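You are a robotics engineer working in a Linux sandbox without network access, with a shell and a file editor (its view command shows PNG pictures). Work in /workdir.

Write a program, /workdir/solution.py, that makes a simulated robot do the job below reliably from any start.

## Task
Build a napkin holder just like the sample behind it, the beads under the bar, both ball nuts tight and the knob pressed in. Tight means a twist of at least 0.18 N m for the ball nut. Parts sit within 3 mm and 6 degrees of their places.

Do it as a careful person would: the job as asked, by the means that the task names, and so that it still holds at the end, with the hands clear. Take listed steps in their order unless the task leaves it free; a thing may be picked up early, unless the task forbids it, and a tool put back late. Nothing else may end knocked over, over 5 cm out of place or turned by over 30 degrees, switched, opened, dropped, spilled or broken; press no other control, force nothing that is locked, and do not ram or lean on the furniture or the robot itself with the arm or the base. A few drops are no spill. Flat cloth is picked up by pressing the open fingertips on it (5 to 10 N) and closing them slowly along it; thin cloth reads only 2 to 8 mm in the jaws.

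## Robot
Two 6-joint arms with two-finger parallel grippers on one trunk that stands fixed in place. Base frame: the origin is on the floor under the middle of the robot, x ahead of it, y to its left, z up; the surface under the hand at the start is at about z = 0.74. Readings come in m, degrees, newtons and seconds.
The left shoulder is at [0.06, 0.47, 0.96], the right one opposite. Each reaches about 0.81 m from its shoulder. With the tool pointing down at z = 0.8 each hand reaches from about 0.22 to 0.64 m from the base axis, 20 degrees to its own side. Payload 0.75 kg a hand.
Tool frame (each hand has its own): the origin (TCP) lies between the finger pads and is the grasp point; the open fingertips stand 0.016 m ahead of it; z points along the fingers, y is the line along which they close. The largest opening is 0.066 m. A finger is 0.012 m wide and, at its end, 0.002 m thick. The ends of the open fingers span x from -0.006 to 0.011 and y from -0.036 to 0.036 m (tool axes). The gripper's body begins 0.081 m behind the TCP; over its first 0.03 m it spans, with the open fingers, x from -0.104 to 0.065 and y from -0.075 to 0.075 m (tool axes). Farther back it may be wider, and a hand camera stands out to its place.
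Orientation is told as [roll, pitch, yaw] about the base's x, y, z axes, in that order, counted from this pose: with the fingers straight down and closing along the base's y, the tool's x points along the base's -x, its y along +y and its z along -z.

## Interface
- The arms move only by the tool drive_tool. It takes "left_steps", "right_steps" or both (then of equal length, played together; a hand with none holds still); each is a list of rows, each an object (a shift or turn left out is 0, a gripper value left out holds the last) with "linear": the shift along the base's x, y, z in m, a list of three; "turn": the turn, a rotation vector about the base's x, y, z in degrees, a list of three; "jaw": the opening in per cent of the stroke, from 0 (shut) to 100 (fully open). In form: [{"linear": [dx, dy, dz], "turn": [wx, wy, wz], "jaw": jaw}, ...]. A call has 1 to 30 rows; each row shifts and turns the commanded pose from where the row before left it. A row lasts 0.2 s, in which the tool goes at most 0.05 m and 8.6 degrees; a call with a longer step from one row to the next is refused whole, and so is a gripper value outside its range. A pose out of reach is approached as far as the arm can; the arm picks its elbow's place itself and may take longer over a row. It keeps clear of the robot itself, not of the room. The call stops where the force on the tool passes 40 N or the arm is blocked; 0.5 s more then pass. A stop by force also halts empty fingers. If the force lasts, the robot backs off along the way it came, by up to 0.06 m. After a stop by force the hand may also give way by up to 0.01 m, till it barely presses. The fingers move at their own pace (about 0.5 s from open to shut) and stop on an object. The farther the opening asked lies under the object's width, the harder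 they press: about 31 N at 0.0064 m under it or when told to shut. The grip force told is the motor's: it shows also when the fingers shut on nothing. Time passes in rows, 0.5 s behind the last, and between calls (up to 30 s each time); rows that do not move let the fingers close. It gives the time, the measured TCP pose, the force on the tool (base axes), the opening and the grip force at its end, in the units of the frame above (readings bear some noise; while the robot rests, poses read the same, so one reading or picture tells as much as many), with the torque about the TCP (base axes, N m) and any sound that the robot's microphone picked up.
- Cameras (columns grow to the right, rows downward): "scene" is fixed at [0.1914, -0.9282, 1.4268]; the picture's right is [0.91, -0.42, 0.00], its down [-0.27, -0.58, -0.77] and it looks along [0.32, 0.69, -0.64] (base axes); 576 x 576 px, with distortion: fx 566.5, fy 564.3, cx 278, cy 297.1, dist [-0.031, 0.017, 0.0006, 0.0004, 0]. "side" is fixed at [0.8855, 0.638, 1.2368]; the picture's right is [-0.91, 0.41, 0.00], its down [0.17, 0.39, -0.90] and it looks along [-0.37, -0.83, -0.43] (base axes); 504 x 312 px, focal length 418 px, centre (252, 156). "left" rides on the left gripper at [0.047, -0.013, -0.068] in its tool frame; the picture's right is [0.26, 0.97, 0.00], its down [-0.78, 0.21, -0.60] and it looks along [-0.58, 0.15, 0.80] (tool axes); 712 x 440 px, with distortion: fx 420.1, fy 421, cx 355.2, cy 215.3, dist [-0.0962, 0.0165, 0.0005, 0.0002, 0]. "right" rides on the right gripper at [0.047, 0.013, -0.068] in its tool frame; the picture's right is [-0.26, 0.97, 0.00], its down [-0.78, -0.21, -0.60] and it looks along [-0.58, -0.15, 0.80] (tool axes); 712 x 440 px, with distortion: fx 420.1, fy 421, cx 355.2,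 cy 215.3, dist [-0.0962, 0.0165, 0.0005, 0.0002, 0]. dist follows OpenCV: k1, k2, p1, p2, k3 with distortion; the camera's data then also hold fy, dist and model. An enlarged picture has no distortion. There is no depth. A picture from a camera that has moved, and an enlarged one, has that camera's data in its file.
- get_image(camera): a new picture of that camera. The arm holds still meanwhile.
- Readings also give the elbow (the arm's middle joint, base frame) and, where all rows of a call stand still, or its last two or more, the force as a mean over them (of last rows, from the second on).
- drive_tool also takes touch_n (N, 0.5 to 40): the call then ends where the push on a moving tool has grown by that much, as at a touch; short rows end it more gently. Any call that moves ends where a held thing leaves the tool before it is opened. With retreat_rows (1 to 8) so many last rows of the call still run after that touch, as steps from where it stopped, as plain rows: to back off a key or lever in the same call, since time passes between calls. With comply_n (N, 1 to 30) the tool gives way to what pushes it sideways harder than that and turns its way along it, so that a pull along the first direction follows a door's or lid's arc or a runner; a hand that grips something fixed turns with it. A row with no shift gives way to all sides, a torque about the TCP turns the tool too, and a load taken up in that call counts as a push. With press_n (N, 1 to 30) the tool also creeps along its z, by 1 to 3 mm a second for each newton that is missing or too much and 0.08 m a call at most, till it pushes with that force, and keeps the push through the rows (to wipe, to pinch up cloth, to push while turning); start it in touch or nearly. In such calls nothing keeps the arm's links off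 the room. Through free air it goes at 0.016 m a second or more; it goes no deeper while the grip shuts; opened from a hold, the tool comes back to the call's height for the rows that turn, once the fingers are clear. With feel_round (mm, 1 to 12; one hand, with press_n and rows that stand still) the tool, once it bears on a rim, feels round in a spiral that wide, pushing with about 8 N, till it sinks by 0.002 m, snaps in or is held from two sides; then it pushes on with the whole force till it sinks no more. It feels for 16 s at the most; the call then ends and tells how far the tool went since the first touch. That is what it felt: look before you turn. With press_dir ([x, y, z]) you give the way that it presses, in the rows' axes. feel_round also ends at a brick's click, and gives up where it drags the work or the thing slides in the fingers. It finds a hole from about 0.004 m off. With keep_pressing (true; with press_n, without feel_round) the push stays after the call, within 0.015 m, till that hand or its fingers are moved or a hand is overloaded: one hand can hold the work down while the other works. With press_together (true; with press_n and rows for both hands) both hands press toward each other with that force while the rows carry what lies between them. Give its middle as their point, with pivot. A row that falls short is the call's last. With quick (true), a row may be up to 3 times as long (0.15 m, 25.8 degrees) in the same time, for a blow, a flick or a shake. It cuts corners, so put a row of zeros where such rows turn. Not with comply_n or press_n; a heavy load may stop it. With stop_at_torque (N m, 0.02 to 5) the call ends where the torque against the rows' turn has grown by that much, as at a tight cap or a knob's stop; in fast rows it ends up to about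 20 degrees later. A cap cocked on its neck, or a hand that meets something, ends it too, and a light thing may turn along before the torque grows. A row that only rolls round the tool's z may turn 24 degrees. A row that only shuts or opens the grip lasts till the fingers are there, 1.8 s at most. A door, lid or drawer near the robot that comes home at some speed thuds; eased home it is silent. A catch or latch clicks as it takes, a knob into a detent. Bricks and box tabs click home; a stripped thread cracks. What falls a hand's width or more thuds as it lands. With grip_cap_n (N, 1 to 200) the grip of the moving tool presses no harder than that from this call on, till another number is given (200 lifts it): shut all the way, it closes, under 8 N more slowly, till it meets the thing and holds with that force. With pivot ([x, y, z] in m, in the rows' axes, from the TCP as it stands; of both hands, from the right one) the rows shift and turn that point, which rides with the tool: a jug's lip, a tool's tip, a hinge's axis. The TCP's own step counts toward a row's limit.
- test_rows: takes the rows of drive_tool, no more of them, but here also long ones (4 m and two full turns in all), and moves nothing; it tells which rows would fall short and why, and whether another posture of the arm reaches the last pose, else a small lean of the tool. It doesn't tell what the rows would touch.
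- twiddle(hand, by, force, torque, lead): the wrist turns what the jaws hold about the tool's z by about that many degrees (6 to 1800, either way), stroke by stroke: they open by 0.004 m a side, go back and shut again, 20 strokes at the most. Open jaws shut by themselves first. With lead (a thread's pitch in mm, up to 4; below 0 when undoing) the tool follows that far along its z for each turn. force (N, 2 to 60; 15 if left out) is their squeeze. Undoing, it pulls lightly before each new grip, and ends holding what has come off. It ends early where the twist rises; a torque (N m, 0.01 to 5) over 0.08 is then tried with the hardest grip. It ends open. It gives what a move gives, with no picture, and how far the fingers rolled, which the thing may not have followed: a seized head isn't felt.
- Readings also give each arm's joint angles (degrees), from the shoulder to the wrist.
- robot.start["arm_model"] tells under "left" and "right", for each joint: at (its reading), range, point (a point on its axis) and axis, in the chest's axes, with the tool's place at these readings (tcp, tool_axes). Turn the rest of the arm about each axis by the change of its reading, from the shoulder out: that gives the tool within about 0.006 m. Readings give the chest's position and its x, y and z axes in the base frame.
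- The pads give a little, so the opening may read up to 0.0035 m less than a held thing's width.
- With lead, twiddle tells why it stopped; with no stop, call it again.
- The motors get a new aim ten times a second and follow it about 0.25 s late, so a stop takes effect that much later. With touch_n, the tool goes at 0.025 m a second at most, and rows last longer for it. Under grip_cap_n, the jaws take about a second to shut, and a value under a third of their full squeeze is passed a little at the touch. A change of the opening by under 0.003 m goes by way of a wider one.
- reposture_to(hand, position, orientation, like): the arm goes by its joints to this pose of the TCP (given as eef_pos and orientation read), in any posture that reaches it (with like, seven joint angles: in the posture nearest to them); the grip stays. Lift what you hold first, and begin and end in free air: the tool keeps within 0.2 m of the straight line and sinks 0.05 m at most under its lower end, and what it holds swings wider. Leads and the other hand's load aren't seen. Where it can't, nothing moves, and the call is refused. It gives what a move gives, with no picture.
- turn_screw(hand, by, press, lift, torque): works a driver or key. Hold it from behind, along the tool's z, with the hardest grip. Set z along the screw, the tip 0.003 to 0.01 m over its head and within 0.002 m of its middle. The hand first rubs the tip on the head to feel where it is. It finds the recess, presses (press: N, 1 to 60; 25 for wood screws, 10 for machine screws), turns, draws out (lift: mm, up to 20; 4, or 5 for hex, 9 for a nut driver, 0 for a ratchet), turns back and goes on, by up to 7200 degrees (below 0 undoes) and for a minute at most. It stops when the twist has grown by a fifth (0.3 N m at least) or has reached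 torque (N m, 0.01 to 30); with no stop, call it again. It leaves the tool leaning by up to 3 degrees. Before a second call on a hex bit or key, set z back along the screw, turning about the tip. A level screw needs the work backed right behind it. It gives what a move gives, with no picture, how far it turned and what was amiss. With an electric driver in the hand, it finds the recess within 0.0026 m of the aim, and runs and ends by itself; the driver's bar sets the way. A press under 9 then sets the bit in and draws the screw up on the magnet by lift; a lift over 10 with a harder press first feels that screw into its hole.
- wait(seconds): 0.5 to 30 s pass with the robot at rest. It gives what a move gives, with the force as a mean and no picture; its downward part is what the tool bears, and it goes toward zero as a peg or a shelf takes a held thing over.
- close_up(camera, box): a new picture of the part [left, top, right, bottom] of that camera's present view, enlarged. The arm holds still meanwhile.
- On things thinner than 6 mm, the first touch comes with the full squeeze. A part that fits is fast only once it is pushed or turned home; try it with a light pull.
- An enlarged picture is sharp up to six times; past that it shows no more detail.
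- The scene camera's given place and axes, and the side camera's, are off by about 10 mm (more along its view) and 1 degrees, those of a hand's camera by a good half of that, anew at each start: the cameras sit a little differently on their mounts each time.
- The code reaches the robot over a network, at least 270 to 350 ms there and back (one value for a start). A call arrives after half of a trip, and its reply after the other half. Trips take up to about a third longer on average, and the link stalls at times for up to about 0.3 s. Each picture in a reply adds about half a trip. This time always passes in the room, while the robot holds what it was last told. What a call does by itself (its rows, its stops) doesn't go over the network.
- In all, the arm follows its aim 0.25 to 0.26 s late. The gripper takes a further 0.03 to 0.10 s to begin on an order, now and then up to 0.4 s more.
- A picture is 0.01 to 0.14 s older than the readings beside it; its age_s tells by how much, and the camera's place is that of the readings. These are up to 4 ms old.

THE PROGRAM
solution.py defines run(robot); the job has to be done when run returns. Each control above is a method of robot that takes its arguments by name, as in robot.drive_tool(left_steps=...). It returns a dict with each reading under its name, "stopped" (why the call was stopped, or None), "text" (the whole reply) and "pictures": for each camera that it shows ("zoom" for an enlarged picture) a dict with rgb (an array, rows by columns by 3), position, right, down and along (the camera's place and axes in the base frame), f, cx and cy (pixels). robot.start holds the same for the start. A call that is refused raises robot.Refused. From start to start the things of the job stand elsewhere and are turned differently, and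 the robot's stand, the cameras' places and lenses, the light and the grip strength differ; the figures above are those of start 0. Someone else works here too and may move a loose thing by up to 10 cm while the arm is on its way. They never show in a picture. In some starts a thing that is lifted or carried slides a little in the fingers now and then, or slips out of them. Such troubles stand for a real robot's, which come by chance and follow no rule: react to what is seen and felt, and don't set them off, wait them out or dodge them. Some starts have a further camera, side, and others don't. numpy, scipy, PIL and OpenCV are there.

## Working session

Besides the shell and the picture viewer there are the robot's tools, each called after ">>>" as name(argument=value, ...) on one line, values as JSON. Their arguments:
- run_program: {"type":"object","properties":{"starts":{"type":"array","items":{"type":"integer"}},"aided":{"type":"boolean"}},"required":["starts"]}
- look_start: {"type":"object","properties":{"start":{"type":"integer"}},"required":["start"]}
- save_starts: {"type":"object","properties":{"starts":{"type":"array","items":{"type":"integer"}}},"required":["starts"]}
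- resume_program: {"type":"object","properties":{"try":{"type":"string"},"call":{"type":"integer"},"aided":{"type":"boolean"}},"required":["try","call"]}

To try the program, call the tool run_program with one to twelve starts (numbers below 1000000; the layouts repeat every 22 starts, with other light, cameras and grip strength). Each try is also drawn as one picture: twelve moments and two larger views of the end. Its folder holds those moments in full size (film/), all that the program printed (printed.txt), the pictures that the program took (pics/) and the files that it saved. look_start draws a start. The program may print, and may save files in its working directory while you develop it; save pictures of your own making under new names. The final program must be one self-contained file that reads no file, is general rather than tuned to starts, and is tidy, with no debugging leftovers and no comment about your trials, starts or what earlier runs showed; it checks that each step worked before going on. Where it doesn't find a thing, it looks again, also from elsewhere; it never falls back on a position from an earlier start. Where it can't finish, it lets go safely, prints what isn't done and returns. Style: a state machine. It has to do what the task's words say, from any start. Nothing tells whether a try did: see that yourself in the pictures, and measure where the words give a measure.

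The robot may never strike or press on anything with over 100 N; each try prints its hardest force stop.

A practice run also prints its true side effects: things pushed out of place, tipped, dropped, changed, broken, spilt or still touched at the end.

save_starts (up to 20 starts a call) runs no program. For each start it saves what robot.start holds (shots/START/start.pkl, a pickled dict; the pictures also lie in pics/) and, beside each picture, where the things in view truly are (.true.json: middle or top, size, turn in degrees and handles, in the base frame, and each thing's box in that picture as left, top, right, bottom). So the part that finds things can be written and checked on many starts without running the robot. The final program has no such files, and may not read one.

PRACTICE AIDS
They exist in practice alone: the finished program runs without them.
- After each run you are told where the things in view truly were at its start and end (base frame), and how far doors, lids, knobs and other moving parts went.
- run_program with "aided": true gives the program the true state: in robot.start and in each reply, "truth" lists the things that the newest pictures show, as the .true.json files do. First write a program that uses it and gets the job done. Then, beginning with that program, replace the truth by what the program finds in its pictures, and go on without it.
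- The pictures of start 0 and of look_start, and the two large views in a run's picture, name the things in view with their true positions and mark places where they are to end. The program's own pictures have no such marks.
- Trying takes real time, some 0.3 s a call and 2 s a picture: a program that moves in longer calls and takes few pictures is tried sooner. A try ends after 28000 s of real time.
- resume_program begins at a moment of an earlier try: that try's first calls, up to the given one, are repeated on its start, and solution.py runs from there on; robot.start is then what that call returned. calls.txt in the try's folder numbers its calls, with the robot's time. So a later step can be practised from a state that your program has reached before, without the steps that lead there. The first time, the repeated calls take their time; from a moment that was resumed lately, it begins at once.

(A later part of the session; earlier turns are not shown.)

```bash
cd /workdir; cat src/i_eyes.py src/j_planner.py
```

```text
# ---------------------------------------------------------------- looking

WORK = vec(0.17, -0.78, TABLE_Z), vec(0.85, 0.5, TRAY_Z)     # where the arms can get at things
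SURE, LIKELY = 0.8, 0.5                                      # the worth of a fit beyond doubt, and of one worth a closer look


class Eyes:
    """Takes the pictures and keeps the belief and the world in step with them."""

    def __init__(self, robot, belief, world):
        self.robot, self.belief, self.world = robot, belief, world
        self.told_scene = camera_pose(robot.start["pictures"]["scene"])
        belief.reset("scene", np.zeros(6), np.r_[0.01, 0.01, 0.015, vec(1, 1, 1) * DEG])
        self.refuted = []

    def scene_camera(self, error):
        return nudged(self.told_scene, error)

    def scene_views(self, corners=None):
        """The scene camera's picture, followed by enlargements that cover the table between two corners."""
        views = [View(self.robot.get_image(camera="scene")["pictures"]["scene"])]
        whole = views[0]
        whole.T = self.scene_camera(self.belief["scene"])
        if corners is not None:
            x, y = np.meshgrid(*(np.arange(corners[0][i], corners[1][i], 0.02) for i in (0, 1)))
            for box in tiles(whole, whole.project(np.c_[x.ravel(), y.ravel(), np.full(x.size, TRAY_Z)])):
                views.append(View(self.robot.close_up(camera="scene", box=box)["pictures"]["zoom"]))
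                views[-1].T = whole.T @ inv(self.told_scene) @ views[-1].T
        return views

    def sighting(self, fixture, assumed, camera, names):
        """The pose at which the fixture appears to a camera that is assumed to stand at a given pose."""
        return (lambda *values: assumed @ inv(camera(*values[:-1])) @ level_pose(values[-1], fixture.level)), names + [fixture.name]

    def place_anew(self, fixture, fit, assumed, camera, names):
        self.belief.reset(fixture.name, vec(*fit.T[:2, 3], yaw_of(fit.T)), vec(0.05, 0.05, 0.2))
        seen, noise = fit.measurement()
        self.belief.update(*self.sighting(fixture, assumed, camera, names), seen, noise + spread(0.0005, 0.1))

    def find_fixture(self, fixture, views, camera, names, corners=WORK):
        """Search the views for a fixture, whatever was known of its place; tells whether it was found."""
        world = self.world
        seats = world.stores if fixture is world.rack else [seat for seat in world.seats if seat.fixture is fixture and seat.done]
        taken = [other for other in world.fixtures if other is not fixture and other.found]
        fit = spot_fixture(views, fixture, fixture.members + [(seat.kind.shape, seat.local) for seat in seats], corners, taken)
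        if fit:
            self.place_anew(fixture, fit, views[0].T, camera, names)
        return fit is not None

    def base_drawn(self, T, rod):
        """The base has been drawn to about T by a rod, and may have turned about that more or less than foreseen."""
        self.belief.reset("base", vec(*T[:2, 3], yaw_of(T)), vec(0.003, 0.003, 0.01))
        swivel = np.r_[np.cross(UP, -T[:3, :3] @ RODS[rod])[:2], 1] * 6 * DEG
        self.belief.covariance[np.ix_(*[self.belief.slots["base"]] * 2)] += np.outer(swivel, swivel)

    def hand_view(self, arm, picture=None):
        picture = picture or self.robot.get_image(camera=arm.hand)["pictures"][arm.hand]
        arm.q = arm.agreed(arm.q, camera_pose(picture) @ inv(arm.told_mount), 0.5)
        view = View(picture)
        view.T = arm.mount
        view.blind = cv2.dilate(view.covered(finger_solids(arm.width), SAME).astype(np.uint8), np.ones((7, 7), np.uint8)) > 0
        view.T = arm.T @ arm.mount
        return view

    def learn_mount(self, arm, picture=None):
        """Tell from the outline of the fingers how the camera sits on the hand; tells whether they were made out."""
        view = View(picture or self.robot.get_image(camera=arm.hand)["pictures"][arm.hand])
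        assumed = view.T = arm.mount
        fit = locate(view, [(finger_edges(arm.width), SAME)], SAME, spread(0.007, 0.6, assumed[:3, 3], SAME))
        log("mount", arm.hand, fit.support, fit.count)  #dbg
        if fit.support > 0.5:
            seen, noise = fit.measurement()
            self.belief.update(lambda error: assumed @ inv(nudged(arm.told_mount, error)), arm.names[2:], seen,
                               noise + spread(0.0004, 0.25))
        return fit.support > 0.5

    def look(self, arm):
        """Take a picture with the hand's camera and learn from the fixtures in it; view.marks lists those made out."""
        view = self.hand_view(arm)
        camera, view.marks = arm.camera_function(arm.q), []
        report = []  #dbg
        for fixture in self.world.fixtures[:3]:
            self.belief.loosen(fixture.name, fixture.loose)
            function, names = self.sighting(fixture, view.T, camera, arm.names)
            T, doubt = self.belief.predict(function, names)
            screens = self.world.screens(view, T, 0.2, fixture)
            if len(contour(view, fixture.members, T, screens)[0]) < 70:
                continue
            floor = spread(0.0002, 0.04, view.T[:3, 3], T)
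            doubt = doubt * 2 + floor * 4
            fit = locate(view, fixture.members, T, doubt, screens, np.trace(doubt[:3, :3]) > 0.003 ** 2)
            if fit.support < 0.7:
                shifted_fit = locate(view, fixture.members, T, doubt + spread((0.012, 0.012, 1e-4), (0.01, 0.01, 5)), screens)
                if shifted_fit.support > max(fit.support + 0.12, 0.65) and shifted_fit.count > 100:
                    fit = shifted_fit
                    self.belief.loosen(fixture.name, vec(0.02, 0.02, 0.15))
                    report.append("shifted")  #dbg
            seen, noise = fit.measurement()
            surprise = -1  #dbg
            if fit.support > 0.55:
                surprise = self.belief.update(function, names, seen, noise + floor, 30)
                if surprise > 30 and fit.support > 0.7:
                    self.belief.loosen(fixture.name, vec(0.005, 0.005, 0.05))
                    surprise = self.belief.update(function, names, seen, noise + floor, 60)
                    report.append("loosened")  #dbg
                if surprise < 60:
                    view.marks.append(fixture)
                view.T = arm.T @ arm.mount
            report.append("%s %.2f/%d/%.0f" % (fixture.name, fit.support, fit.count, surprise))  #dbg
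        log("look", arm.hand, *report)  #dbg
        note_view(self, arm, view)  #dbg
        return view

    def check_hold(self, view, arm):
        """Measure how the held part sits in the fingers; tells whether it could be made out."""
        part = arm.held
        pad = apply(arm.T, TIP - mm(0, 0, 3))
        fits = []
        for shift, turn in ((0.001, 2.0), (0.004, 9.0)):
            axes = np.kron(np.eye(2), arm.T[:3, :3])
            doubt = carried(axes @ spread((shift, 0.0004, shift), (0.7, turn, 0.7)) @ axes.T, pad, part.T[:3, 3])
            fits.append(locate(view, part.members, part.T, doubt, (), shift > 0.002))
            if fits[0].support > 0.8:
                break
        fit = fits[-1] if fits[-1].support > fits[0].support + 0.08 else fits[0]
        log("hold", part.kind.name, [(round(f.support, 2), f.count) for f in fits], difference(inv(arm.T) @ fit.T, part.local) * U6)  #dbg
        if fit.support > 0.5:
            part.move(fit.T, arm=arm)
        note_part(part)  #dbg
        return fit.support > 0.5

    def search(self, view, part, zone):
        """The best fit of a loose part in an overhead view, among all the ways in which it can lie."""
        kind, best = part.kind, None
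        for rests in (kind.rests[:1], kind.rests[1:]) if kind.length > 0.05 else (kind.rests,):
            if rests and (best is None or best.worth < SURE):
                best = max(spot_part(view, self.world, part, rests, 4, zone) + [best] * bool(best), key=lambda fit: fit.worth, default=None)
        return best

    def refind(self, view, part, reach):
        """Find a part in a hand's picture, within reach of where it was thought to be; tells whether it is there."""
        T, world = part.T, self.world
        fit = match_part(view, world, part, T, spread((0.002, 0.002, 0.0015 if part.seat else 0.0006), (1.5, 1.5, 2)))
        log("refind", part.kind.name, "%.2f %.2f/%d" % (fit.worth, fit.support, fit.count), difference(fit.T, T) * U6)  #dbg
        seated = part.seat is not None and fit.worth > LIKELY
        if not seated and (fit.worth < SURE or part.kind.length > 0.1):
            flat = overhead([view], *around(T[:3, 3], reach + part.kind.length / 2 + 0.01), 0.001)
            rough = self.search(flat, part, lambda points: np.linalg.norm((points - T[:3, 3])[:, :2], axis=1) < reach)
            if rough:
                turned = pose(UP * nearest_rest(part.kind, rough.T)[0][2, 3], rough.T[:3, :3])
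                other = identify(view, world, Relief(world.things(part)), part, view.project(rough.T[:3, 3]), turned)
                log("  other", "%.2f %.2f %.2f/%d" % (rough.worth, other.worth, other.support, other.count), difference(other.T, T) * U6)  #dbg
                fit = other if other.worth > fit.worth + 0.02 else fit
        if fit.worth > LIKELY:
            part.move(fit.T, part.seat if seated else None)
        note_part(part)  #dbg
        return fit.worth > LIKELY

    def find_parts(self, views, parts, margin, corners=WORK):
        """Look for these parts in the rack, and loose up to margin outside the fixtures' outline."""
        world = self.world
        flat = overhead(views, *corners, 0.001)
        self.find_stored(flat, parts)
        for part in sorted(parts, key=lambda part: -part.kind.length):
            def zone(points):
                allowed = world.beyond(points) < margin
                for kind, place in self.refuted:
                    allowed &= kind is not part.kind or np.linalg.norm((points - place)[:, :2], axis=1) > 0.015
                return allowed
            if part.local is None:
                fit = self.search(flat, part, zone)
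                log("search", part.kind.name, fit and (round(fit.worth, 2), fit.T[:3, 3] * 1e3, fit.T[2, :3]))  #dbg
                if fit and fit.worth > (0.72 if part.kind.tint in (PALE, DARK) else LIKELY):
                    part.move(fit.T)

    def find_stored(self, view, parts):
        for seat in self.world.stores:
            kinds = SPINDLES if seat.kind in SPINDLES else [seat.kind]
            missing = [part for part in parts if part.local is None and part.kind in kinds]
            if missing and not seat.part:
                fits = {part.kind: match_part(view, self.world, part, seat.T, spread(0.001, 0.5), False) for part in missing}
                fit = next(iter(fits.values()))
                if fit.support > 0.62 and fit.count > 20:
                    light, _, yellow = np.median(view.hues()[within(view, fit.pixels)], 0)
                    wood = np.median(view.hues()[::5, ::5, 2][~view.blind[::5, ::5]])
                    kind = seat.kind if len(kinds) == 1 else SPINDLES[int(light + 3 * (yellow - wood) > -0.25)]
                    log("stored", kind.name, "%.2f %.2f" % (fit.support, light + 3 * (yellow - wood)))  #dbg
                    for part in [part for part in missing if part.kind is kind][:1]:
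                        part.move(seat.T, seat)


# ---------------------------------------------------------------- choosing grasps and routes


def finger_points():
    """Points on the fingers, y counted from the pads: with each its side, and whether it is taken with the fingers open."""
    rows, knots = [], (-62, -34, -28, 16)
    for z in (16, 11, 4, -6, -18, -30, -45, -62):
        back, front, inner, outer = (np.interp(z, knots, values) for values in (
            (-24, -19, -17.5, -1.9), (26, 24, 17, 8.1), (5, 4.5, 4.2, 0), (36, 33, 21, 1.6)))
        rows += [(x * MM, side * y * MM, z * MM, side, opened) for x in np.linspace(back, front, 3 + (z < -10)) for side in (-1, 1)
                 for y, opened in ((inner, 0), ((inner + outer) / 2, 0.5), (outer, 1))]
    return np.array(rows)


FINGERS = finger_points()
BODY = np.array([(x, y, z) for xs, half, z in (((-35, -17, 0, 17, 35), 75, -81), ((-104, -86, -68, -50), 38, -92),
                                               ((30, 48, 67), 38, -66), ((85,), 38, -105))
                 for x in xs for y in np.linspace(-half, half, half // 9 + 1)]) * MM
RODS = np.array([(-ROD_X, 0, 0), (ROD_X, 0, 0)])
HOLES = np.array([(x, y, 0) for x in (-ROD_X, ROD_X) for y in HOLES_Y])
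BASE_AREA = np.array(list(itertools.product(np.linspace(-98, 98, 29), np.linspace(-78, 78, 23), [0]))) * MM
UPRIGHT = np.array([pose(R=R) for R in turns(15)])
DETOUR = 4.0        # what it is worth to do without setting a part down on its way


def spread_out(poses, points):
    """The points as each of a stack of poses places them."""
    return points @ poses[:, :3, :3].transpose(0, 2, 1) + poses[:, None, :3, 3]


def hand_points(poses, widths, gaps):
    sideways = FINGERS[:, 3] * (np.reshape(widths, (-1, 1)) / 2 + np.reshape(gaps, (-1, 1)) * FINGERS[:, 4])
    return spread_out(poses, FINGERS[:, :3]) + sideways[..., None] * poses[:, None, :3, 1], spread_out(poses, BODY)


def crowding(relief, poses, widths, gaps):
    """How little room the hand has at each pose; infinite where it has none."""
    fingers, body = hand_points(poses, widths, gaps)
    cost = np.zeros(len(poses))
    for room, weight in zip(relief.rooms(fingers, 0, 1, 2, 3, 7), (math.inf, 8, 3, 1.5, 0.5)):
        cost += np.where(room < -0.0006, weight, 0)
    for room, weight in zip(relief.rooms(body, 9, 19), (math.inf, 1)):
        cost += np.where(room < 0.003, weight, 0)
    return cost


def options(arm, poses, grasps, relief, lift, like=None):
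    """For each grasp that the arm can make on a part at one of these poses, and lift from there: its cost and the tool's pose."""
    grasps = list(grasps)
    if not grasps:
        return {}
    tools = poses[None] @ np.array([grasp.T for grasp in grasps])[:, None]
    cost = np.where(tools[..., 2, 2] < -0.3, 1 + tools[..., 2, 2], np.inf)
    for height, weight in ((0, 1.0), (lift + 0.015, 1.0)):
        live = np.isfinite(cost)
        cost[live] += weight * arm.strain(shifted(tools[live], UP * height))
    if like is not None:
        cost += 3 - (tools[..., :3, :3] * like[:3, :3]).sum((-1, -2))
    live = np.isfinite(cost)
    widths, gaps = np.array([(grasp.width, grasp.gap) for grasp in grasps])[np.nonzero(live)[0]].T
    cost[live] += crowding(relief, tools[live], widths, gaps)
    return {grasp: (cost[i, j], tools[i, j]) for i, (grasp, j) in enumerate(zip(grasps, cost.argmin(1))) if np.isfinite(cost[i, j])}


class Move:
    """A part to be taken with a grasp, and where it is to go: one of some poses, in a seat or free, for good or for now."""

    def __init__(self, cost, arm, part, grasp, taking):
        self.cost, self.arm, self.part, self.grasp, self.taking = cost, arm, part, grasp, taking
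        self.effort = cost
        self.spot = self.seat = None
        self.final = False

    def to(self, cost, spot, seat=None, final=False):
        move = copy.copy(self)
        move.cost, move.spot, move.seat, move.final = self.cost + cost, spot, seat, final
        return move


def cheapest(moves):
    return min((move for move in moves if move), key=lambda move: move.cost, default=None)


class Planner:
    """Chooses which arm takes which part in which way, and where the base has to stand for that."""

    def __init__(self, world, arms):
        self.world, self.arms = world, arms

    def distances(self, points):
        return np.stack([np.linalg.norm((points - arm.shoulder)[..., :2], axis=-1) for arm in self.arms])

    def takes(self, arm, part, relief, grasps=None, like=None):
        """The best way for the arm to get each plain grasp on the part."""
        if part.arm:
            grasp = Grasp(inv(part.local), part.grasp.width, 0.0, part.grasp.fitting)
            return {grasp: Move(0.0, arm, part, grasp, None)} if part.arm is arm else {}
        found = {}
        for grasp, (cost, T) in options(arm, part.T @ part.kind.alike, grasps or part.kind.grasps, relief, 0.022, like).items():
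            plain = grasp.plain
            cost += plain.cost + grasp.cost * (grasp is not plain) + 2 * part.failed.count((arm, plain))
            found[plain] = cheapest([found.get(plain), Move(cost, arm, part, grasp, T)])
        return found

    def all_takes(self, parts):
        """For each arm, the best way to get each plain grasp on any of the parts; and the relief with them all."""
        ground = Relief(self.world.things(*parts))
        lying = [part for part in parts if not part.arm]
        found = {arm: {} for arm in self.arms}
        for part in parts:
            relief = Relief([other for other in lying if other is not part], ground)
            for arm in self.arms:
                for plain, move in self.takes(arm, part, relief).items():
                    found[arm][plain] = cheapest([found[arm].get(plain), move])
        return found, Relief(lying, ground) if len(parts) > 1 else ground

    def releases(self, kind, spot, seat, topple):
        """The poses in which a part may be let go at a spot: as it is to lie, or aslant, so that it falls over into that."""
        if seat or not topple or kind is PLATE or kind is NUT:
            return spot @ kind.alike
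        poses = [spot @ pose(R=rot(axis * angle * DEG)) for axis in np.eye(3)[:1 + kind.round] for angle in (-38, 38)]
        floor = apply(spot, kind.bulk)[:, 2].min()
        return np.vstack([shifted(T, UP * (floor - apply(T, kind.bulk)[:, 2].min())) @ kind.alike for T in poses])

    def puts(self, takes, spot, seat, relief, topple=False):
        """The best of these takes that lets the part go at the spot."""
        if not takes:
            return None
        first = next(iter(takes.values()))
        lift = seat.entries[0] + 0.005 if seat else 0.022
        found = options(first.arm, self.releases(first.part.kind, spot, seat, topple), takes, relief, lift)
        return cheapest(takes[plain].to(cost + 2 * topple, T @ inv(plain.T), seat) for plain, (cost, T) in found.items())

    def spots(self, kind, arms, near, relief, allowed=None):
        """Free places within these arms' reach where a part can be left, the handiest first, as (pose, seat)."""
        world = self.world
        which = [self.arms.index(arm) for arm in arms]

        def score(points):
            distance = self.distances(points)[which]
            return (np.maximum(distance.max(0) - 0.44, 0) + np.maximum(0.36 - distance.min(0), 0)
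                    + 0.1 * np.linalg.norm((points - near)[..., :2], axis=-1))
        if not kind.stands:
            sockets = [seat for seat in world.stores + world.seats if seat.kind in SPINDLES and kind in SPINDLES and not seat.part]
            return [(seat.T, seat) for seat in sorted(sockets, key=lambda seat: score(seat.T[:3, 3]))[:6]]
        points = np.array(list(itertools.product(np.arange(WORK[0][0], 0.7, 0.015), np.arange(WORK[0][1], WORK[1][1], 0.015), [0])))
        points = points[world.beyond(points) < -0.005]
        points[:, 2] = relief.top(points)
        points = points[(points[:, 2] < BASE_Z + MM) & (relief.top(points, 19) < points[:, 2] + MM)]
        sole = np.array(list(itertools.product(*(np.linspace(a - 0.007, b + 0.007, int((b - a) / 0.009) + 3)
                                                 for a, b in zip(kind.low[:2], kind.high[:2])), [0])))
        found, chosen = [], []
        for point in points[np.argsort(score(points))[:900]]:
            if all(norm(point - other) > 0.028 for other in chosen):
                poses = np.array([pose(point, R) @ kind.rests[0] for R in turns(180 if kind.round else 20, 180)])
                soles = spread_out(poses, sole)
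                free = ((np.abs(relief.top(soles, 7) - point[2]) < MM) & (np.abs(relief.top(soles) - point[2]) < MM)).all(1)
                free &= (world.beyond(soles) < 0.01).all(1) & (allowed(soles).all(1) if allowed else True)
                found += [(T, None) for T in poses[free]]
                chosen += [point] * int(free.any())
                if len(chosen) == 10 or len(found) > 40:
                    break
        return found

    def route(self, seat):
        """The next move on the best way to fill a seat: straight into it, or to a place where the part is taken anew."""
        kind = seat.kind
        parts = [part for part in self.world.parts if part.kind is kind and not part.done and part.local is not None]
        takes, relief = self.all_takes([part for part in parts if part.arm] or parts)
        lift, best, seating = seat.entries[0] + 0.005, None, {}
        fitting = [grasp for grasp in kind.grasps if grasp.fitting and grasp.plain is grasp]
        for arm in self.arms:
            held = [grasp for grasp in takes[arm] if grasp.fitting and grasp not in fitting]
            seating[arm] = options(arm, seat.T @ kind.alike, fitting + held, relief, lift)
            best = cheapest([best] + [takes[arm][grasp].to(cost, seat.T, seat, True) for grasp, (cost, _) in seating[arm].items()
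                                      if grasp in takes[arm]])
        for first, second in itertools.product(self.arms, repeat=2):
            onward = {grasp: cost + grasp.cost for grasp, (cost, _) in seating[second].items() if grasp in fitting}
            if not takes[first] or not onward:
                continue
            least = DETOUR + cheapest(takes[first].values()).cost + min(onward.values())
            if best and best.cost < least + 1:
                continue
            for spot, socket in self.spots(kind, (first, second), seat.T[:3, 3], relief):
                again = options(second, spot @ kind.alike, onward, relief, 0.022) if socket is not seat else {}
                if again:
                    rest = DETOUR + min(cost + onward[grasp] for grasp, (cost, _) in again.items())
                    move = self.puts(takes[first], spot, socket, relief)
                    if not move or move.cost > cheapest(takes[first].values()).cost + 5:
                        move = cheapest([move, self.puts(takes[first], spot, socket, relief, True)])
                    best = cheapest([best, move and move.to(rest, move.spot, socket)])
        return best

    def stow(self, part, allowed=None):
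        """The best move that leaves a part at a free and handy place."""
        takes, relief = self.all_takes([part])
        return cheapest(self.puts(takes[arm], spot, socket, relief, topple) for arm in self.arms if takes[arm]
                        for spot, socket in self.spots(part.kind, [arm], part.T[:3, 3], relief, allowed)[:12]
                        for topple in (False, True))

    # bringing the base within reach

    def unhandiness(self, poses):
        """How badly the arms could work on the base at each of these poses."""
        world = self.world
        rods, holes = self.distances(spread_out(poses, RODS)), self.distances(spread_out(poses, HOLES))
        shared = np.minimum(holes.max(0).min(1), self.distances(np.array([seat.T[:3, 3] for seat in world.stores[:8]])).max(0).min())
        nut_side = self.distances(world.tray.T[:3, 3]).argmin()
        return (150 * np.maximum(rods.min(0) - 0.558, 0).sum(1) + 12 * np.maximum(rods[nut_side] - 0.558, 0).sum(1)
                + 50 * np.maximum(holes.min(0) - 0.635, 0).sum(1) + 50 * np.maximum(shared - 0.635, 0))

    def pulls(self):
        """The pulls on its rods that best bring the base within reach, each as the rod's index and the base's pose after it."""
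        world = self.world
        best = self.unhandiness(world.base.T[None])[0] - 2.0, []
        if best[0] < 0:
            return []
        fixed = Relief(world.fixtures[1:])
        loose = Relief([part for part in world.things(*world.fixtures) if not part.seat and part.T[2, 3] < TABLE_Z + 0.0215])
        rim = BASE_AREA[(np.abs(BASE_AREA[:, :2]) > mm(97, 77)).any(1)][::2]
        steps = np.array([0.015 * heading(a * DEG) for a in range(0, 360, 20)])
        poses, spent, histories = world.base.T[None], np.zeros(1), [[]]
        for _ in range(16):
            parent, rod, step = (index.ravel() for index in np.indices((len(poses), 2, len(steps))))
            lever_arm = np.einsum("nij,nj->ni", poses[parent, :3, :3], RODS[rod])
            grip = poses[parent, :3, 3] + lever_arm + steps[step]
            turn = np.cross(lever_arm, steps[step])[:, 2] / (0.11 ** 2 + ROD_X ** 2)
            new = poses[parent]
            new[:, :3, :3] = Rotation.from_rotvec(np.outer(turn, UP)).as_matrix() @ new[:, :3, :3]
            new[:, :3, 3] = grip - np.einsum("nij,nj->ni", new[:, :3, :3], RODS[rod])
            outline, far = spread_out(new, rim), self.distances(grip).min(0)
            cost = spent[parent] + 0.06 + 5 * np.maximum(far - 0.66, 0) + 0.15 * (loose.top(outline, 7) > TABLE_Z).any(1)
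            cost += [0.5 * bool(histories[p] and histories[p][-1][0] != r) for p, r in zip(parent, rod)]
            for margin, weight in ((3, 5.0), (7, 0.5), (15, 0.1)):
                cost += weight * (fixed.top(outline, margin) > TABLE_Z).any(1)
            cost += np.where((far > 0.73) | (world.beyond(outline).max(1) > 0.025), np.inf, 0)
            total = cost + self.unhandiness(new)
            order = np.argsort(total)[:np.isfinite(total).sum()]
            if not len(order):
                break
            cells = np.round(np.c_[new[order, :2, 3] / 0.008, np.arctan2(new[order, 1, 0], new[order, 0, 0]) / (4 * DEG)])
            order = order[np.sort(np.unique(cells, axis=0, return_index=True)[1])][:150]
            poses, spent, histories = new[order], cost[order], [histories[parent[i]] + [(rod[i], new[i])] for i in order]
            best = min(best, (total[order[0]], histories[0]), key=lambda item: item[0])
        return best[1]
```

```bash
cd /workdir; cat src/k_hands.py src/l_job.py
```

```text
# ---------------------------------------------------------------- handling

ROD_GRASPS = sum((pinch(14, floor, tilt, cost=floor / 40) for floor in (28, 55, 82) for tilt in (0, 12, 24, 36, 45)), [])
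POKES = sum((pinch(0, 1.5, tilt) for tilt in (0, 10, 20, 30, 40)), [])
PROBES = [np.zeros(3)] * 2 + [radius * MM * heading((k + radius) * 2.1) for radius in (1.0, 1.5, 2.2) for k in range(3)]


class Hands:
    """What the arms can do: get about, look, take, put down, put in, press, screw and pull."""

    def __init__(self, world, eyes, planner):
        self.world, self.eyes, self.planner, self.arms = world, eyes, planner, planner.arms

    # getting about

    def above(self, arm, T, height):
        """Joint angles that rise from T by up to that height, drawn toward the shoulder as far as the arm's length asks."""
        inward, path = unit((arm.shoulder - T[:3, 3]) * vec(1, 1, 0)), []
        for z in np.linspace(0, height, math.ceil(height / 0.025) + 1)[1:]:
            tries = (arm.joints_for(shifted(T, UP * z + inward * d), 4 * DEG) for d in np.arange(0, 0.1, 0.004))
            path += list(itertools.islice((q for q in tries if q is not None), 1))
        return path

    def headroom(self, arm, path, relief, width):
        poses = np.array([arm.tool_at(q) for q in path])
        points = list(hand_points(poses, width, 0.0))
        if arm.held:
            points.append(spread_out(poses @ arm.held.local, arm.held.kind.bulk))
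        return relief.rooms(np.hstack(points), 19)[0].min()

    def go(self, arm, T, jaw=None, height=0.0):
        """Go to that height over a pose: up, across at the lowest level that is clear, and down."""
        end = arm.joints_for(T, 4 * DEG)
        if end is None:
            raise Trouble(f"the {arm.hand} hand cannot get there")
        relief, width = Relief(self.world.things()), max(arm.width, jaw or 0)
        rising = [arm.planned] + self.above(arm, arm.tool_at(arm.planned), 0.2)
        sinking = ([end] + self.above(arm, T, height))[-1:]
        sinking += self.above(arm, arm.tool_at(sinking[0]), 0.2)
        ways = []
        for level in np.arange(TABLE_Z, 1.15, 0.02):
            up, down = (path[:1] + [q for q in path[1:] if arm.tool_at(q)[2, 3] < level] for path in (rising, sinking))
            if not ways or (len(up), len(down)) != (len(ways[-1][1]), len(ways[-1][2])):
                ways.append((self.headroom(arm, up[-1:] + arm.swing(up[-1], down[-1], 0.015), relief, width), up, down))
                if ways[-1][0] > 0.014:
                    break
        room, up, down = max(ways, key=lambda way: way[0])
        log("go", arm.hand, T[:3, 3], "room %.0f" % (room * 1e3), len(up), len(down))  #dbg
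        if room < 0.002:
            raise Trouble(f"the {arm.hand} hand has no clear way")
        if len(up) > 1 and jaw is not None:
            arm.drive(up[1:])
            up = up[-1:]
        arm.drive(up[1:] + up[1:][-1:] + arm.swing(up[-1], down[-1], 0.032 if arm.held else 0.044) + down[::-1], jaw)

    def park(self, arm):
        side = math.copysign(1, arm.shoulder[1])
        T = pose(arm.shoulder + vec(0.2, side * 0.1, 0.09), tool_axes(side * 1.6))
        if norm((arm.T - T)[:3, 3]) > 0.03:
            self.go(arm, T)

    def travel(self, arm, T, jaw=None, height=0.0):
        for other in self.arms:
            if other is not arm:
                self.park(other)
        self.go(arm, T, jaw, height)

    def view(self, arm, target, distance, turn, slope):
        """Look at a point from that far, turned from the arm's own direction and sloping by about so many degrees."""
        radial = math.atan2(*(target - arm.shoulder)[1::-1])
        ray = arm.mount[:3, :3] @ unit(vec(0, -0.2, 1))
        ways = np.array(list(itertools.product(range(-150, 151, 15), range(0, 51, 10), distance + vec(0, 0.04, 0.08))))
        axes = (tool_axes(radial + a * DEG, (b - 24) * DEG) for a, b, _ in ways)
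        poses = np.array([pose(target - R @ (ray * way[2] + arm.mount[:3, 3]), R) for R, way in zip(axes, ways)])
        cost = arm.strain(poses) + (((ways - (turn, slope, distance)) / (40, 15, 0.04)) ** 2).sum(1)
        cost[poses[:, 2, 3] < 0.93] = np.inf
        if not np.isfinite(cost.min()):
            return None
        self.travel(arm, poses[cost.argmin()], None if arm.held else STROKE)
        return self.eyes.look(arm)

    def sight(self, arm, fixture):
        """Look, and make sure of the fixture's place and of how the held part sits."""
        view = self.eyes.look(arm)
        if fixture not in view.marks:
            raise Trouble(f"the {fixture.name} is not where it was")
        if arm.held:
            self.eyes.check_hold(view, arm)
        return view

    def poise(self, arm, T, point, within=0.0006):
        """From nearby, bring a point of the tool to where the pose T has it, ready to go down."""
        q = arm.joints_for(T, 6 * DEG)
        if q is None:
            raise Trouble(f"the {arm.hand} hand cannot get there")
        arm.drive(arm.swing(arm.planned, q, 0.025), run_up=arm.sides(q, -UP))
        arm.settle(point, apply(T, point), within=within)
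        log("poise", difference(arm.T @ pose(point), T @ pose(point)) * U6)  #dbg

    def lower(self, arm, depth, pace=0.004):
        count = math.ceil(abs(depth) / pace)
        if arm.slide([-UP * depth / count] * count, rest=1)["stopped"]:
            raise Trouble(f"the {arm.hand} hand ran into something")

    def come_down(self, arm, T, point):
        """Go straight down into the pose from a little above it; tells by how much the tool stays short."""
        self.poise(arm, shifted(T, UP * 0.022), point, 0.0008)
        self.lower(arm, (apply(arm.T, point) - apply(T, point))[2], 0.005)
        log("down", difference(arm.T @ pose(point), T @ pose(point)) * U6, arm.force)  #dbg
        return (apply(arm.T, point) - apply(T, point))[2]

    # taking and leaving

    def pick(self, move):
        """Take the part, or find that it lies otherwise than the move supposed."""
        arm, part, plain = move.arm, move.part, move.grasp.plain
        for _ in range(3):
            self.travel(arm, move.taking, plain.width + 2 * move.grasp.gap + 0.002, 0.05)
            view = self.eyes.look(arm)
            if not self.eyes.refind(view, part, 0.03):
                self.eyes.refuted.append((part.kind, part.T[:3, 3]))
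                part.move(None)
                raise Trouble(f"a {part.kind.name} is not where it was")
            grasps = [grasp for grasp in part.kind.grasps if grasp.plain is plain]
            new = self.planner.takes(arm, part, Relief(self.world.things(part)), grasps, move.taking).get(plain)
            if not new or new.effort > move.effort + 2.5:
                return False
            change = difference(new.taking, move.taking)
            move.taking, move.grasp = new.taking, new.grasp
            if norm(change[:3]) < 0.01 and norm(change[3:]) < 16 * DEG:
                break
        part.failed.append((arm, plain))
        arm.play([], plain.width + 2 * move.grasp.gap + 0.001)
        if self.come_down(arm, move.taking, TIP) > 0.0025:
            raise Trouble(f"the fingers did not get down beside the {part.kind.name}")
        gentle = part.seat is not None and move.grasp is not plain
        arm.play([], 0.0, **({"grip_cap_n": 5} if gentle else {}))
        log("grip %.1f %.1f" % (arm.width * 1e3, arm.squeeze), difference(arm.T, move.taking) * U6, arm.force)  #dbg
        if not -0.0042 < arm.width - plain.width < 0.001 + 0.004 * gentle:
            arm.play([], plain.width + 2 * move.grasp.gap)
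            raise Trouble(f"the fingers did not close on the {part.kind.name}")
        offset = apply(inv(arm.T) @ move.taking, TIP) - TIP
        part.move(arm.T @ pose(offset * vec(1, 0, 1)) @ inv(plain.T), arm=arm)
        part.grasp = plain
        self.lower(arm, -0.016)
        if gentle:
            arm.play([], 0.0, grip_cap_n=200)
        part.failed.pop()
        return True

    def letting_go(self, arm, spot, lift):
        """The tool's pose that has the held part at the spot, in the handiest of the turns that are alike."""
        part = arm.held
        grasp = Grasp(inv(part.local), part.grasp.width)
        found = options(arm, spot @ part.kind.alike, [grasp], Relief(self.world.things()), lift)
        if not found:
            raise Trouble(f"the {part.kind.name} cannot be put there as it is held")
        return found[grasp][1]

    def let_go(self, arm, T, seat=None):
        part = arm.held
        part.move(T, seat)
        arm.play([], part.grasp.width + 0.008)
        arm.planned = arm.q

    def set_down(self, arm, spot):
        part = arm.held
        self.travel(arm, self.letting_go(arm, spot, 0.022), height=0.04)
        self.eyes.check_hold(self.eyes.look(arm), arm)
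        T = self.letting_go(arm, spot, 0.022)
        if self.come_down(arm, T, part.local[:3, 3]) > 0.004:
            raise Trouble(f"the {part.kind.name} met something on its way down")
        self.let_go(arm, Relief(self.world.things()).lay(part.kind, part.T))
        self.lower(arm, -0.02)

    # putting in

    def insert(self, arm, seat):
        """Bring the held part down into a seat, as far as it goes by itself."""
        part = arm.held
        local = inv(seat.fixture.T) @ self.letting_go(arm, seat.T, seat.entries[0] + 0.005) @ part.local

        def tool(height):
            return shifted(seat.fixture.T @ local, UP * height) @ inv(part.local)
        entry = seat.entries[0]
        self.travel(arm, tool(entry + 0.004), height=0.018)
        self.sight(arm, seat.fixture)
        for attempt, offset in enumerate(PROBES):
            self.poise(arm, shifted(tool(entry + 0.004), offset), apply(part.local, part.kind.bottom))
            if attempt < 2:
                self.sight(arm, seat.fixture)
                point = apply(part.local, part.kind.bottom)
                arm.settle(point, apply(tool(entry + 0.004), point))
            log("aimed", difference(part.T, shifted(seat.fixture.T @ local, UP * entry)) * U6)  #dbg
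            self.lower(arm, self.height(part, seat) - entry + 0.0055, 0.003)
            log("probe", difference(part.T, shifted(seat.fixture.T @ local, UP * entry)) * U6, arm.force)  #dbg
            if self.height(part, seat) < entry - 0.0028:
                break
            self.lower(arm, -0.012)
        else:
            raise Trouble(f"the {part.kind.name} does not go in")
        for entry in seat.entries[1:]:
            self.lower(arm, self.height(part, seat) - entry - 0.004, 0.006)
            self.eyes.check_hold(self.eyes.look(arm), arm)  #dbg
            self.lower(arm, self.height(part, seat) - entry + 0.0055, 0.003)
            log("second", difference(part.T, shifted(seat.fixture.T @ local, UP * entry)) * U6, arm.force)  #dbg
            for swing in (1.2, -2.4, 3.6, -4.8, 2.4):
                if self.height(part, seat) > entry - 0.0028:
                    step = lever(part.T[:3, 3], arm.T[:3, 3]) @ vec(0, 0, 0, 0, 0, swing * DEG / 4)
                    arm.send([step] * 4, rest=1)
                    log("wiggle", difference(part.T, shifted(seat.fixture.T @ local, UP * entry)) * U6, arm.force)  #dbg
            if self.height(part, seat) > entry - 0.0028:
                raise Trouble(f"the {part.kind.name} does not go over the spindles")
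        self.lower(arm, self.height(part, seat), 0.007 if entry > 0.02 else 0.003)
        log("in", difference(part.T, seat.fixture.T @ local) * U6, arm.force)  #dbg
        return local

    def height(self, part, seat):
        return part.T[2, 3] - seat.T[2, 3]

    def push(self, arm, force):
        """Press down with the force, and ease off again."""
        arm.bear(force, rest=2)
        log("push", force, arm.T[:3, 3] * 1e3, arm.force)  #dbg
        arm.bear(-force)
        log("eased", arm.T[:3, 3] * 1e3, arm.force)  #dbg

    def put_in(self, arm, seat, final):
        part = arm.held
        local = self.insert(arm, seat)
        if final and seat.push:
            log("before", arm.T[:3, 3] * 1e3)  #dbg
            self.push(arm, seat.push)
        self.let_go(arm, shifted(seat.fixture.T @ local, UP * max(self.height(part, seat), 0)), seat)

    def poke(self, seat, point, force):
        """Press on a point of a seated part with the shut fingertips."""
        relief = Relief(self.world.things(seat.part))
        found = [(cost + grasp.cost, arm, T) for arm in self.arms
                 for grasp, (cost, T) in options(arm, pose(point) @ UPRIGHT, POKES, relief, 0.022).items()]
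        if not found:
            raise Trouble(f"the {seat.kind.name} cannot be pressed")
        _, arm, T = min(found, key=lambda item: item[0])
        T = inv(seat.fixture.T) @ T
        self.travel(arm, seat.fixture.T @ T, 0.0, 0.04)
        self.sight(arm, seat.fixture)
        self.come_down(arm, shifted(seat.fixture.T @ T, -UP * 0.002), TIP)
        self.push(arm, force)
        return arm

    def step_back(self, arm, height=0.05):
        arm.drive(self.above(arm, arm.tool_at(arm.planned), height), rest=1)

    # moving the base

    def pull(self, rod, poses):
        """Draw the base along by one of its rods, so that it goes through about these poses."""
        base = self.world.base
        places = [apply(T, RODS[rod]) for T in [base.T] + poses]
        distance = self.planner.distances(np.array(places))
        arm = self.arms[distance.max(1).argmin()]
        offset = places[distance[self.arms.index(arm)].argmax()] - places[0]
        relief = Relief(self.world.things())
        here, there = (pose(places[0] + shift) @ UPRIGHT for shift in (0, offset))
        found = options(arm, here, ROD_GRASPS, relief, 0.03)
        found = [(cost + grasp.cost + arm.strain(shifted(T, offset)), T) for grasp, (cost, T) in found.items()]
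        if not found:
            raise Trouble("the base's rod cannot be reached")
        T = min(found, key=lambda item: item[0])[1]
        self.travel(arm, T, 0.026, ROD_TOP + BASE_Z + 0.025 - apply(T, TIP)[2])
        self.sight(arm, base)
        T = shifted(T, apply(base.T, RODS[rod]) - places[0])
        self.poise(arm, shifted(T, UP * 0.02), TIP, 0.0015)
        self.lower(arm, 0.02, 0.01)
        arm.play([], 0.0)
        if not 0.002 < arm.width < 0.008:
            arm.play([], 0.026)
            raise Trouble("the fingers did not close on the base's rod")
        start, path, goal = arm.T, [], base.T
        for a, b, after in zip(places, places[1:], poses):
            piece = arm.straight(shifted(start, a - places[0]), shifted(start, b - places[0]), 0.006)
            if piece is None:
                break
            path, goal = path + piece, after
        self.eyes.base_drawn(goal, rod)
        try:
            arm.drive(path, rest=1)
        finally:
            arm.play([], 0.026)
        return arm


# ---------------------------------------------------------------- the job


class Job:
    """The state machine: each state is a method that returns the next one."""

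    def __init__(self, robot):
        self.robot, self.belief = robot, Belief()
        self.arms = [Arm(robot, self.belief, hand) for hand in ("left", "right")]
        self.world = World(self.belief)
        self.eyes = Eyes(robot, self.belief, self.world)
        self.planner = Planner(self.world, self.arms)
        self.hands = Hands(self.world, self.eyes, self.planner)
        self.move = self.seat = self.arm = None
        self.troubles = 0

    def run(self, state):
        while state:
            try:
                note_state(self, state)  #dbg
                state = state()
            except (Trouble, self.robot.Refused) as trouble:
                print(trouble)
                log("TROUBLE", trouble)  #dbg
                self.troubles += 1
                state = self.recover if self.troubles < 4 else None

    def survey(self):
        """Take the arms out of the way and find the fixtures."""
        world, eyes = self.world, self.eyes
        for arm in self.arms:
            eyes.learn_mount(arm, self.robot.start["pictures"][arm.hand])
            self.hands.park(arm)
        views = eyes.scene_views()
        for fixture in (world.sample, world.rack, world.tray, world.base):
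            views[0].T = eyes.scene_camera(self.belief["scene"])
            if not eyes.find_fixture(fixture, views, eyes.scene_camera, ["scene"]):
                raise Trouble(f"the {fixture.name} was not found")
        world.lay_out([DARK_SPINDLE, PALE_SPINDLE, PALE_SPINDLE, DARK_SPINDLE] * 2)
        return self.calibrate

    def calibrate(self):
        """Let each hand see the fixtures from several sides, which tells the arm's errors and their exact places."""
        world = self.world
        for arm in self.arms[::-1]:
            side = -math.copysign(1, arm.shoulder[1])
            own = min(world.rack, world.tray, key=lambda fixture: norm(fixture.T[:3, 3] - arm.shoulder))
            for fixture, distance, turn, slope in ((own, 0.34, 0, 15), (world.base, 0.38, 0, 25), (world.base, 0.32, 70, 20),
                                                   (world.base, 0.32, -60, 30)):
                self.hands.view(arm, fixture.T[:3, 3], distance, turn * side, slope)
        return self.take_stock

    def take_stock(self):
        """Find the parts whose places are not known."""
        for arm in self.arms:
            self.hands.park(arm)
        self.eyes.find_parts(self.eyes.scene_views(WORK), self.world.parts, 0.07)
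        return self.choose

    def choose(self):
        world = self.world
        stage = next((stage for stage in world.stages if not all(seat.done for seat in stage)), None)
        if stage is None:
            return self.finish
        if not any(arm.held for arm in self.arms) and self.planner.pulls():
            return self.shift_base
        for seat in sorted((seat for seat in stage if not seat.done), key=lambda seat: -norm((seat.T - world.rack.T)[:3, 3])):
            self.seat = seat
            if seat.part and seat.part.kind is seat.kind:
                return self.press
            self.move = None if seat.part else self.planner.route(seat)
            if self.move:
                log("MOVE", seat.kind.name, self.move.arm.hand, "%.1f/%.1f" % (self.move.effort, self.move.cost), self.move.final,  #dbg
                    self.move.part.T[:3, 3], self.move.spot[:3, 3])  #dbg
                return self.carry if self.move.part.arm else self.pick
        log("NO ROUTE", stage[0].kind.name)  #dbg
        world.stages.remove(stage)
        return self.choose

    def shift_base(self):
        world = self.world
        pulls = self.planner.pulls()
        outline = np.vstack([apply(T, BASE_AREA) for _, T in pulls])
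        swept = cKDTree(outline[:, :2])
        log("PULLS", [r for r, _ in pulls], difference(pulls[-1][1], world.base.T) * U6)  #dbg
        for part in world.things(*world.fixtures):
            points = apply(part.T, part.kind.bulk)
            if not part.seat and points[:, 2].min() < TABLE_Z + 0.012 and swept.query(points[:, :2])[0].min() < 0.012:
                self.move = self.planner.stow(part, lambda points: swept.query(points[..., :2])[0] > 0.03)
                if self.move:
                    return self.pick
        rod = pulls[0][0]
        arm = self.hands.pull(rod, [T for _, T in itertools.takewhile(lambda pull: pull[0] == rod, pulls[:5])])
        view = self.hands.view(arm, world.base.T[:3, 3], 0.3, 0, 20)
        log("base", difference(world.base.T, pulls[-1][1]) * U6)  #dbg
        if not view or world.base not in view.marks:
            raise Trouble("the base is not where it was drawn")
        return self.choose

    def pick(self):
        return self.carry if self.hands.pick(self.move) else self.choose

    def carry(self):
        move = self.move
        self.arm, self.seat = move.arm, move.seat
        if not move.seat:
            self.hands.set_down(move.arm, move.spot)
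            return self.choose
        if move.part.kind is NUT:
            return self.screw
        self.hands.put_in(move.arm, move.seat, move.final)
        return self.check if move.final else self.choose

    def screw(self):
        self.hands.screw(self.arm, self.seat)
        return self.check

    def check(self):
        """See that the part sits all the way down in its seat."""
        seat, part = self.seat, self.seat.part
        self.hands.step_back(self.arm)
        view = self.hands.sight(self.arm, seat.fixture)
        if not self.eyes.refind(view, part, 0.01) or part.seat is not seat:
            raise Trouble(f"the {seat.kind.name} is not in its place")
        log("CHECK", seat.kind.name, "%.1f" % (self.hands.height(part, seat) * 1e3))  #dbg
        seat.done = self.hands.height(part, seat) < 0.0015 or seat.failures > 1
        return self.choose if seat.done else self.press

    def press(self):
        seat, part = self.seat, self.seat.part
        seat.failures += 1
        top = np.abs(part.T[2, :3]) @ part.kind.high
        for along in (-0.045, 0.045) if part.kind.length > 0.1 else (0.0,):
            self.arm = self.hands.poke(seat, apply(part.T, (along, 0, 0)) + UP * top, max(seat.push, 10))
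        return self.check

    def recover(self):
        for arm in self.arms:
            arm.planned = arm.q
        if any(arm.held for arm in self.arms):
            return self.choose
        return self.take_stock

    def finish(self):
        for arm in self.arms:
            self.hands.park(arm)


def run(robot):
    robot = record(robot)  #dbg
    job = Job(robot)
    job.run(dev_start(job))  #dbg
```

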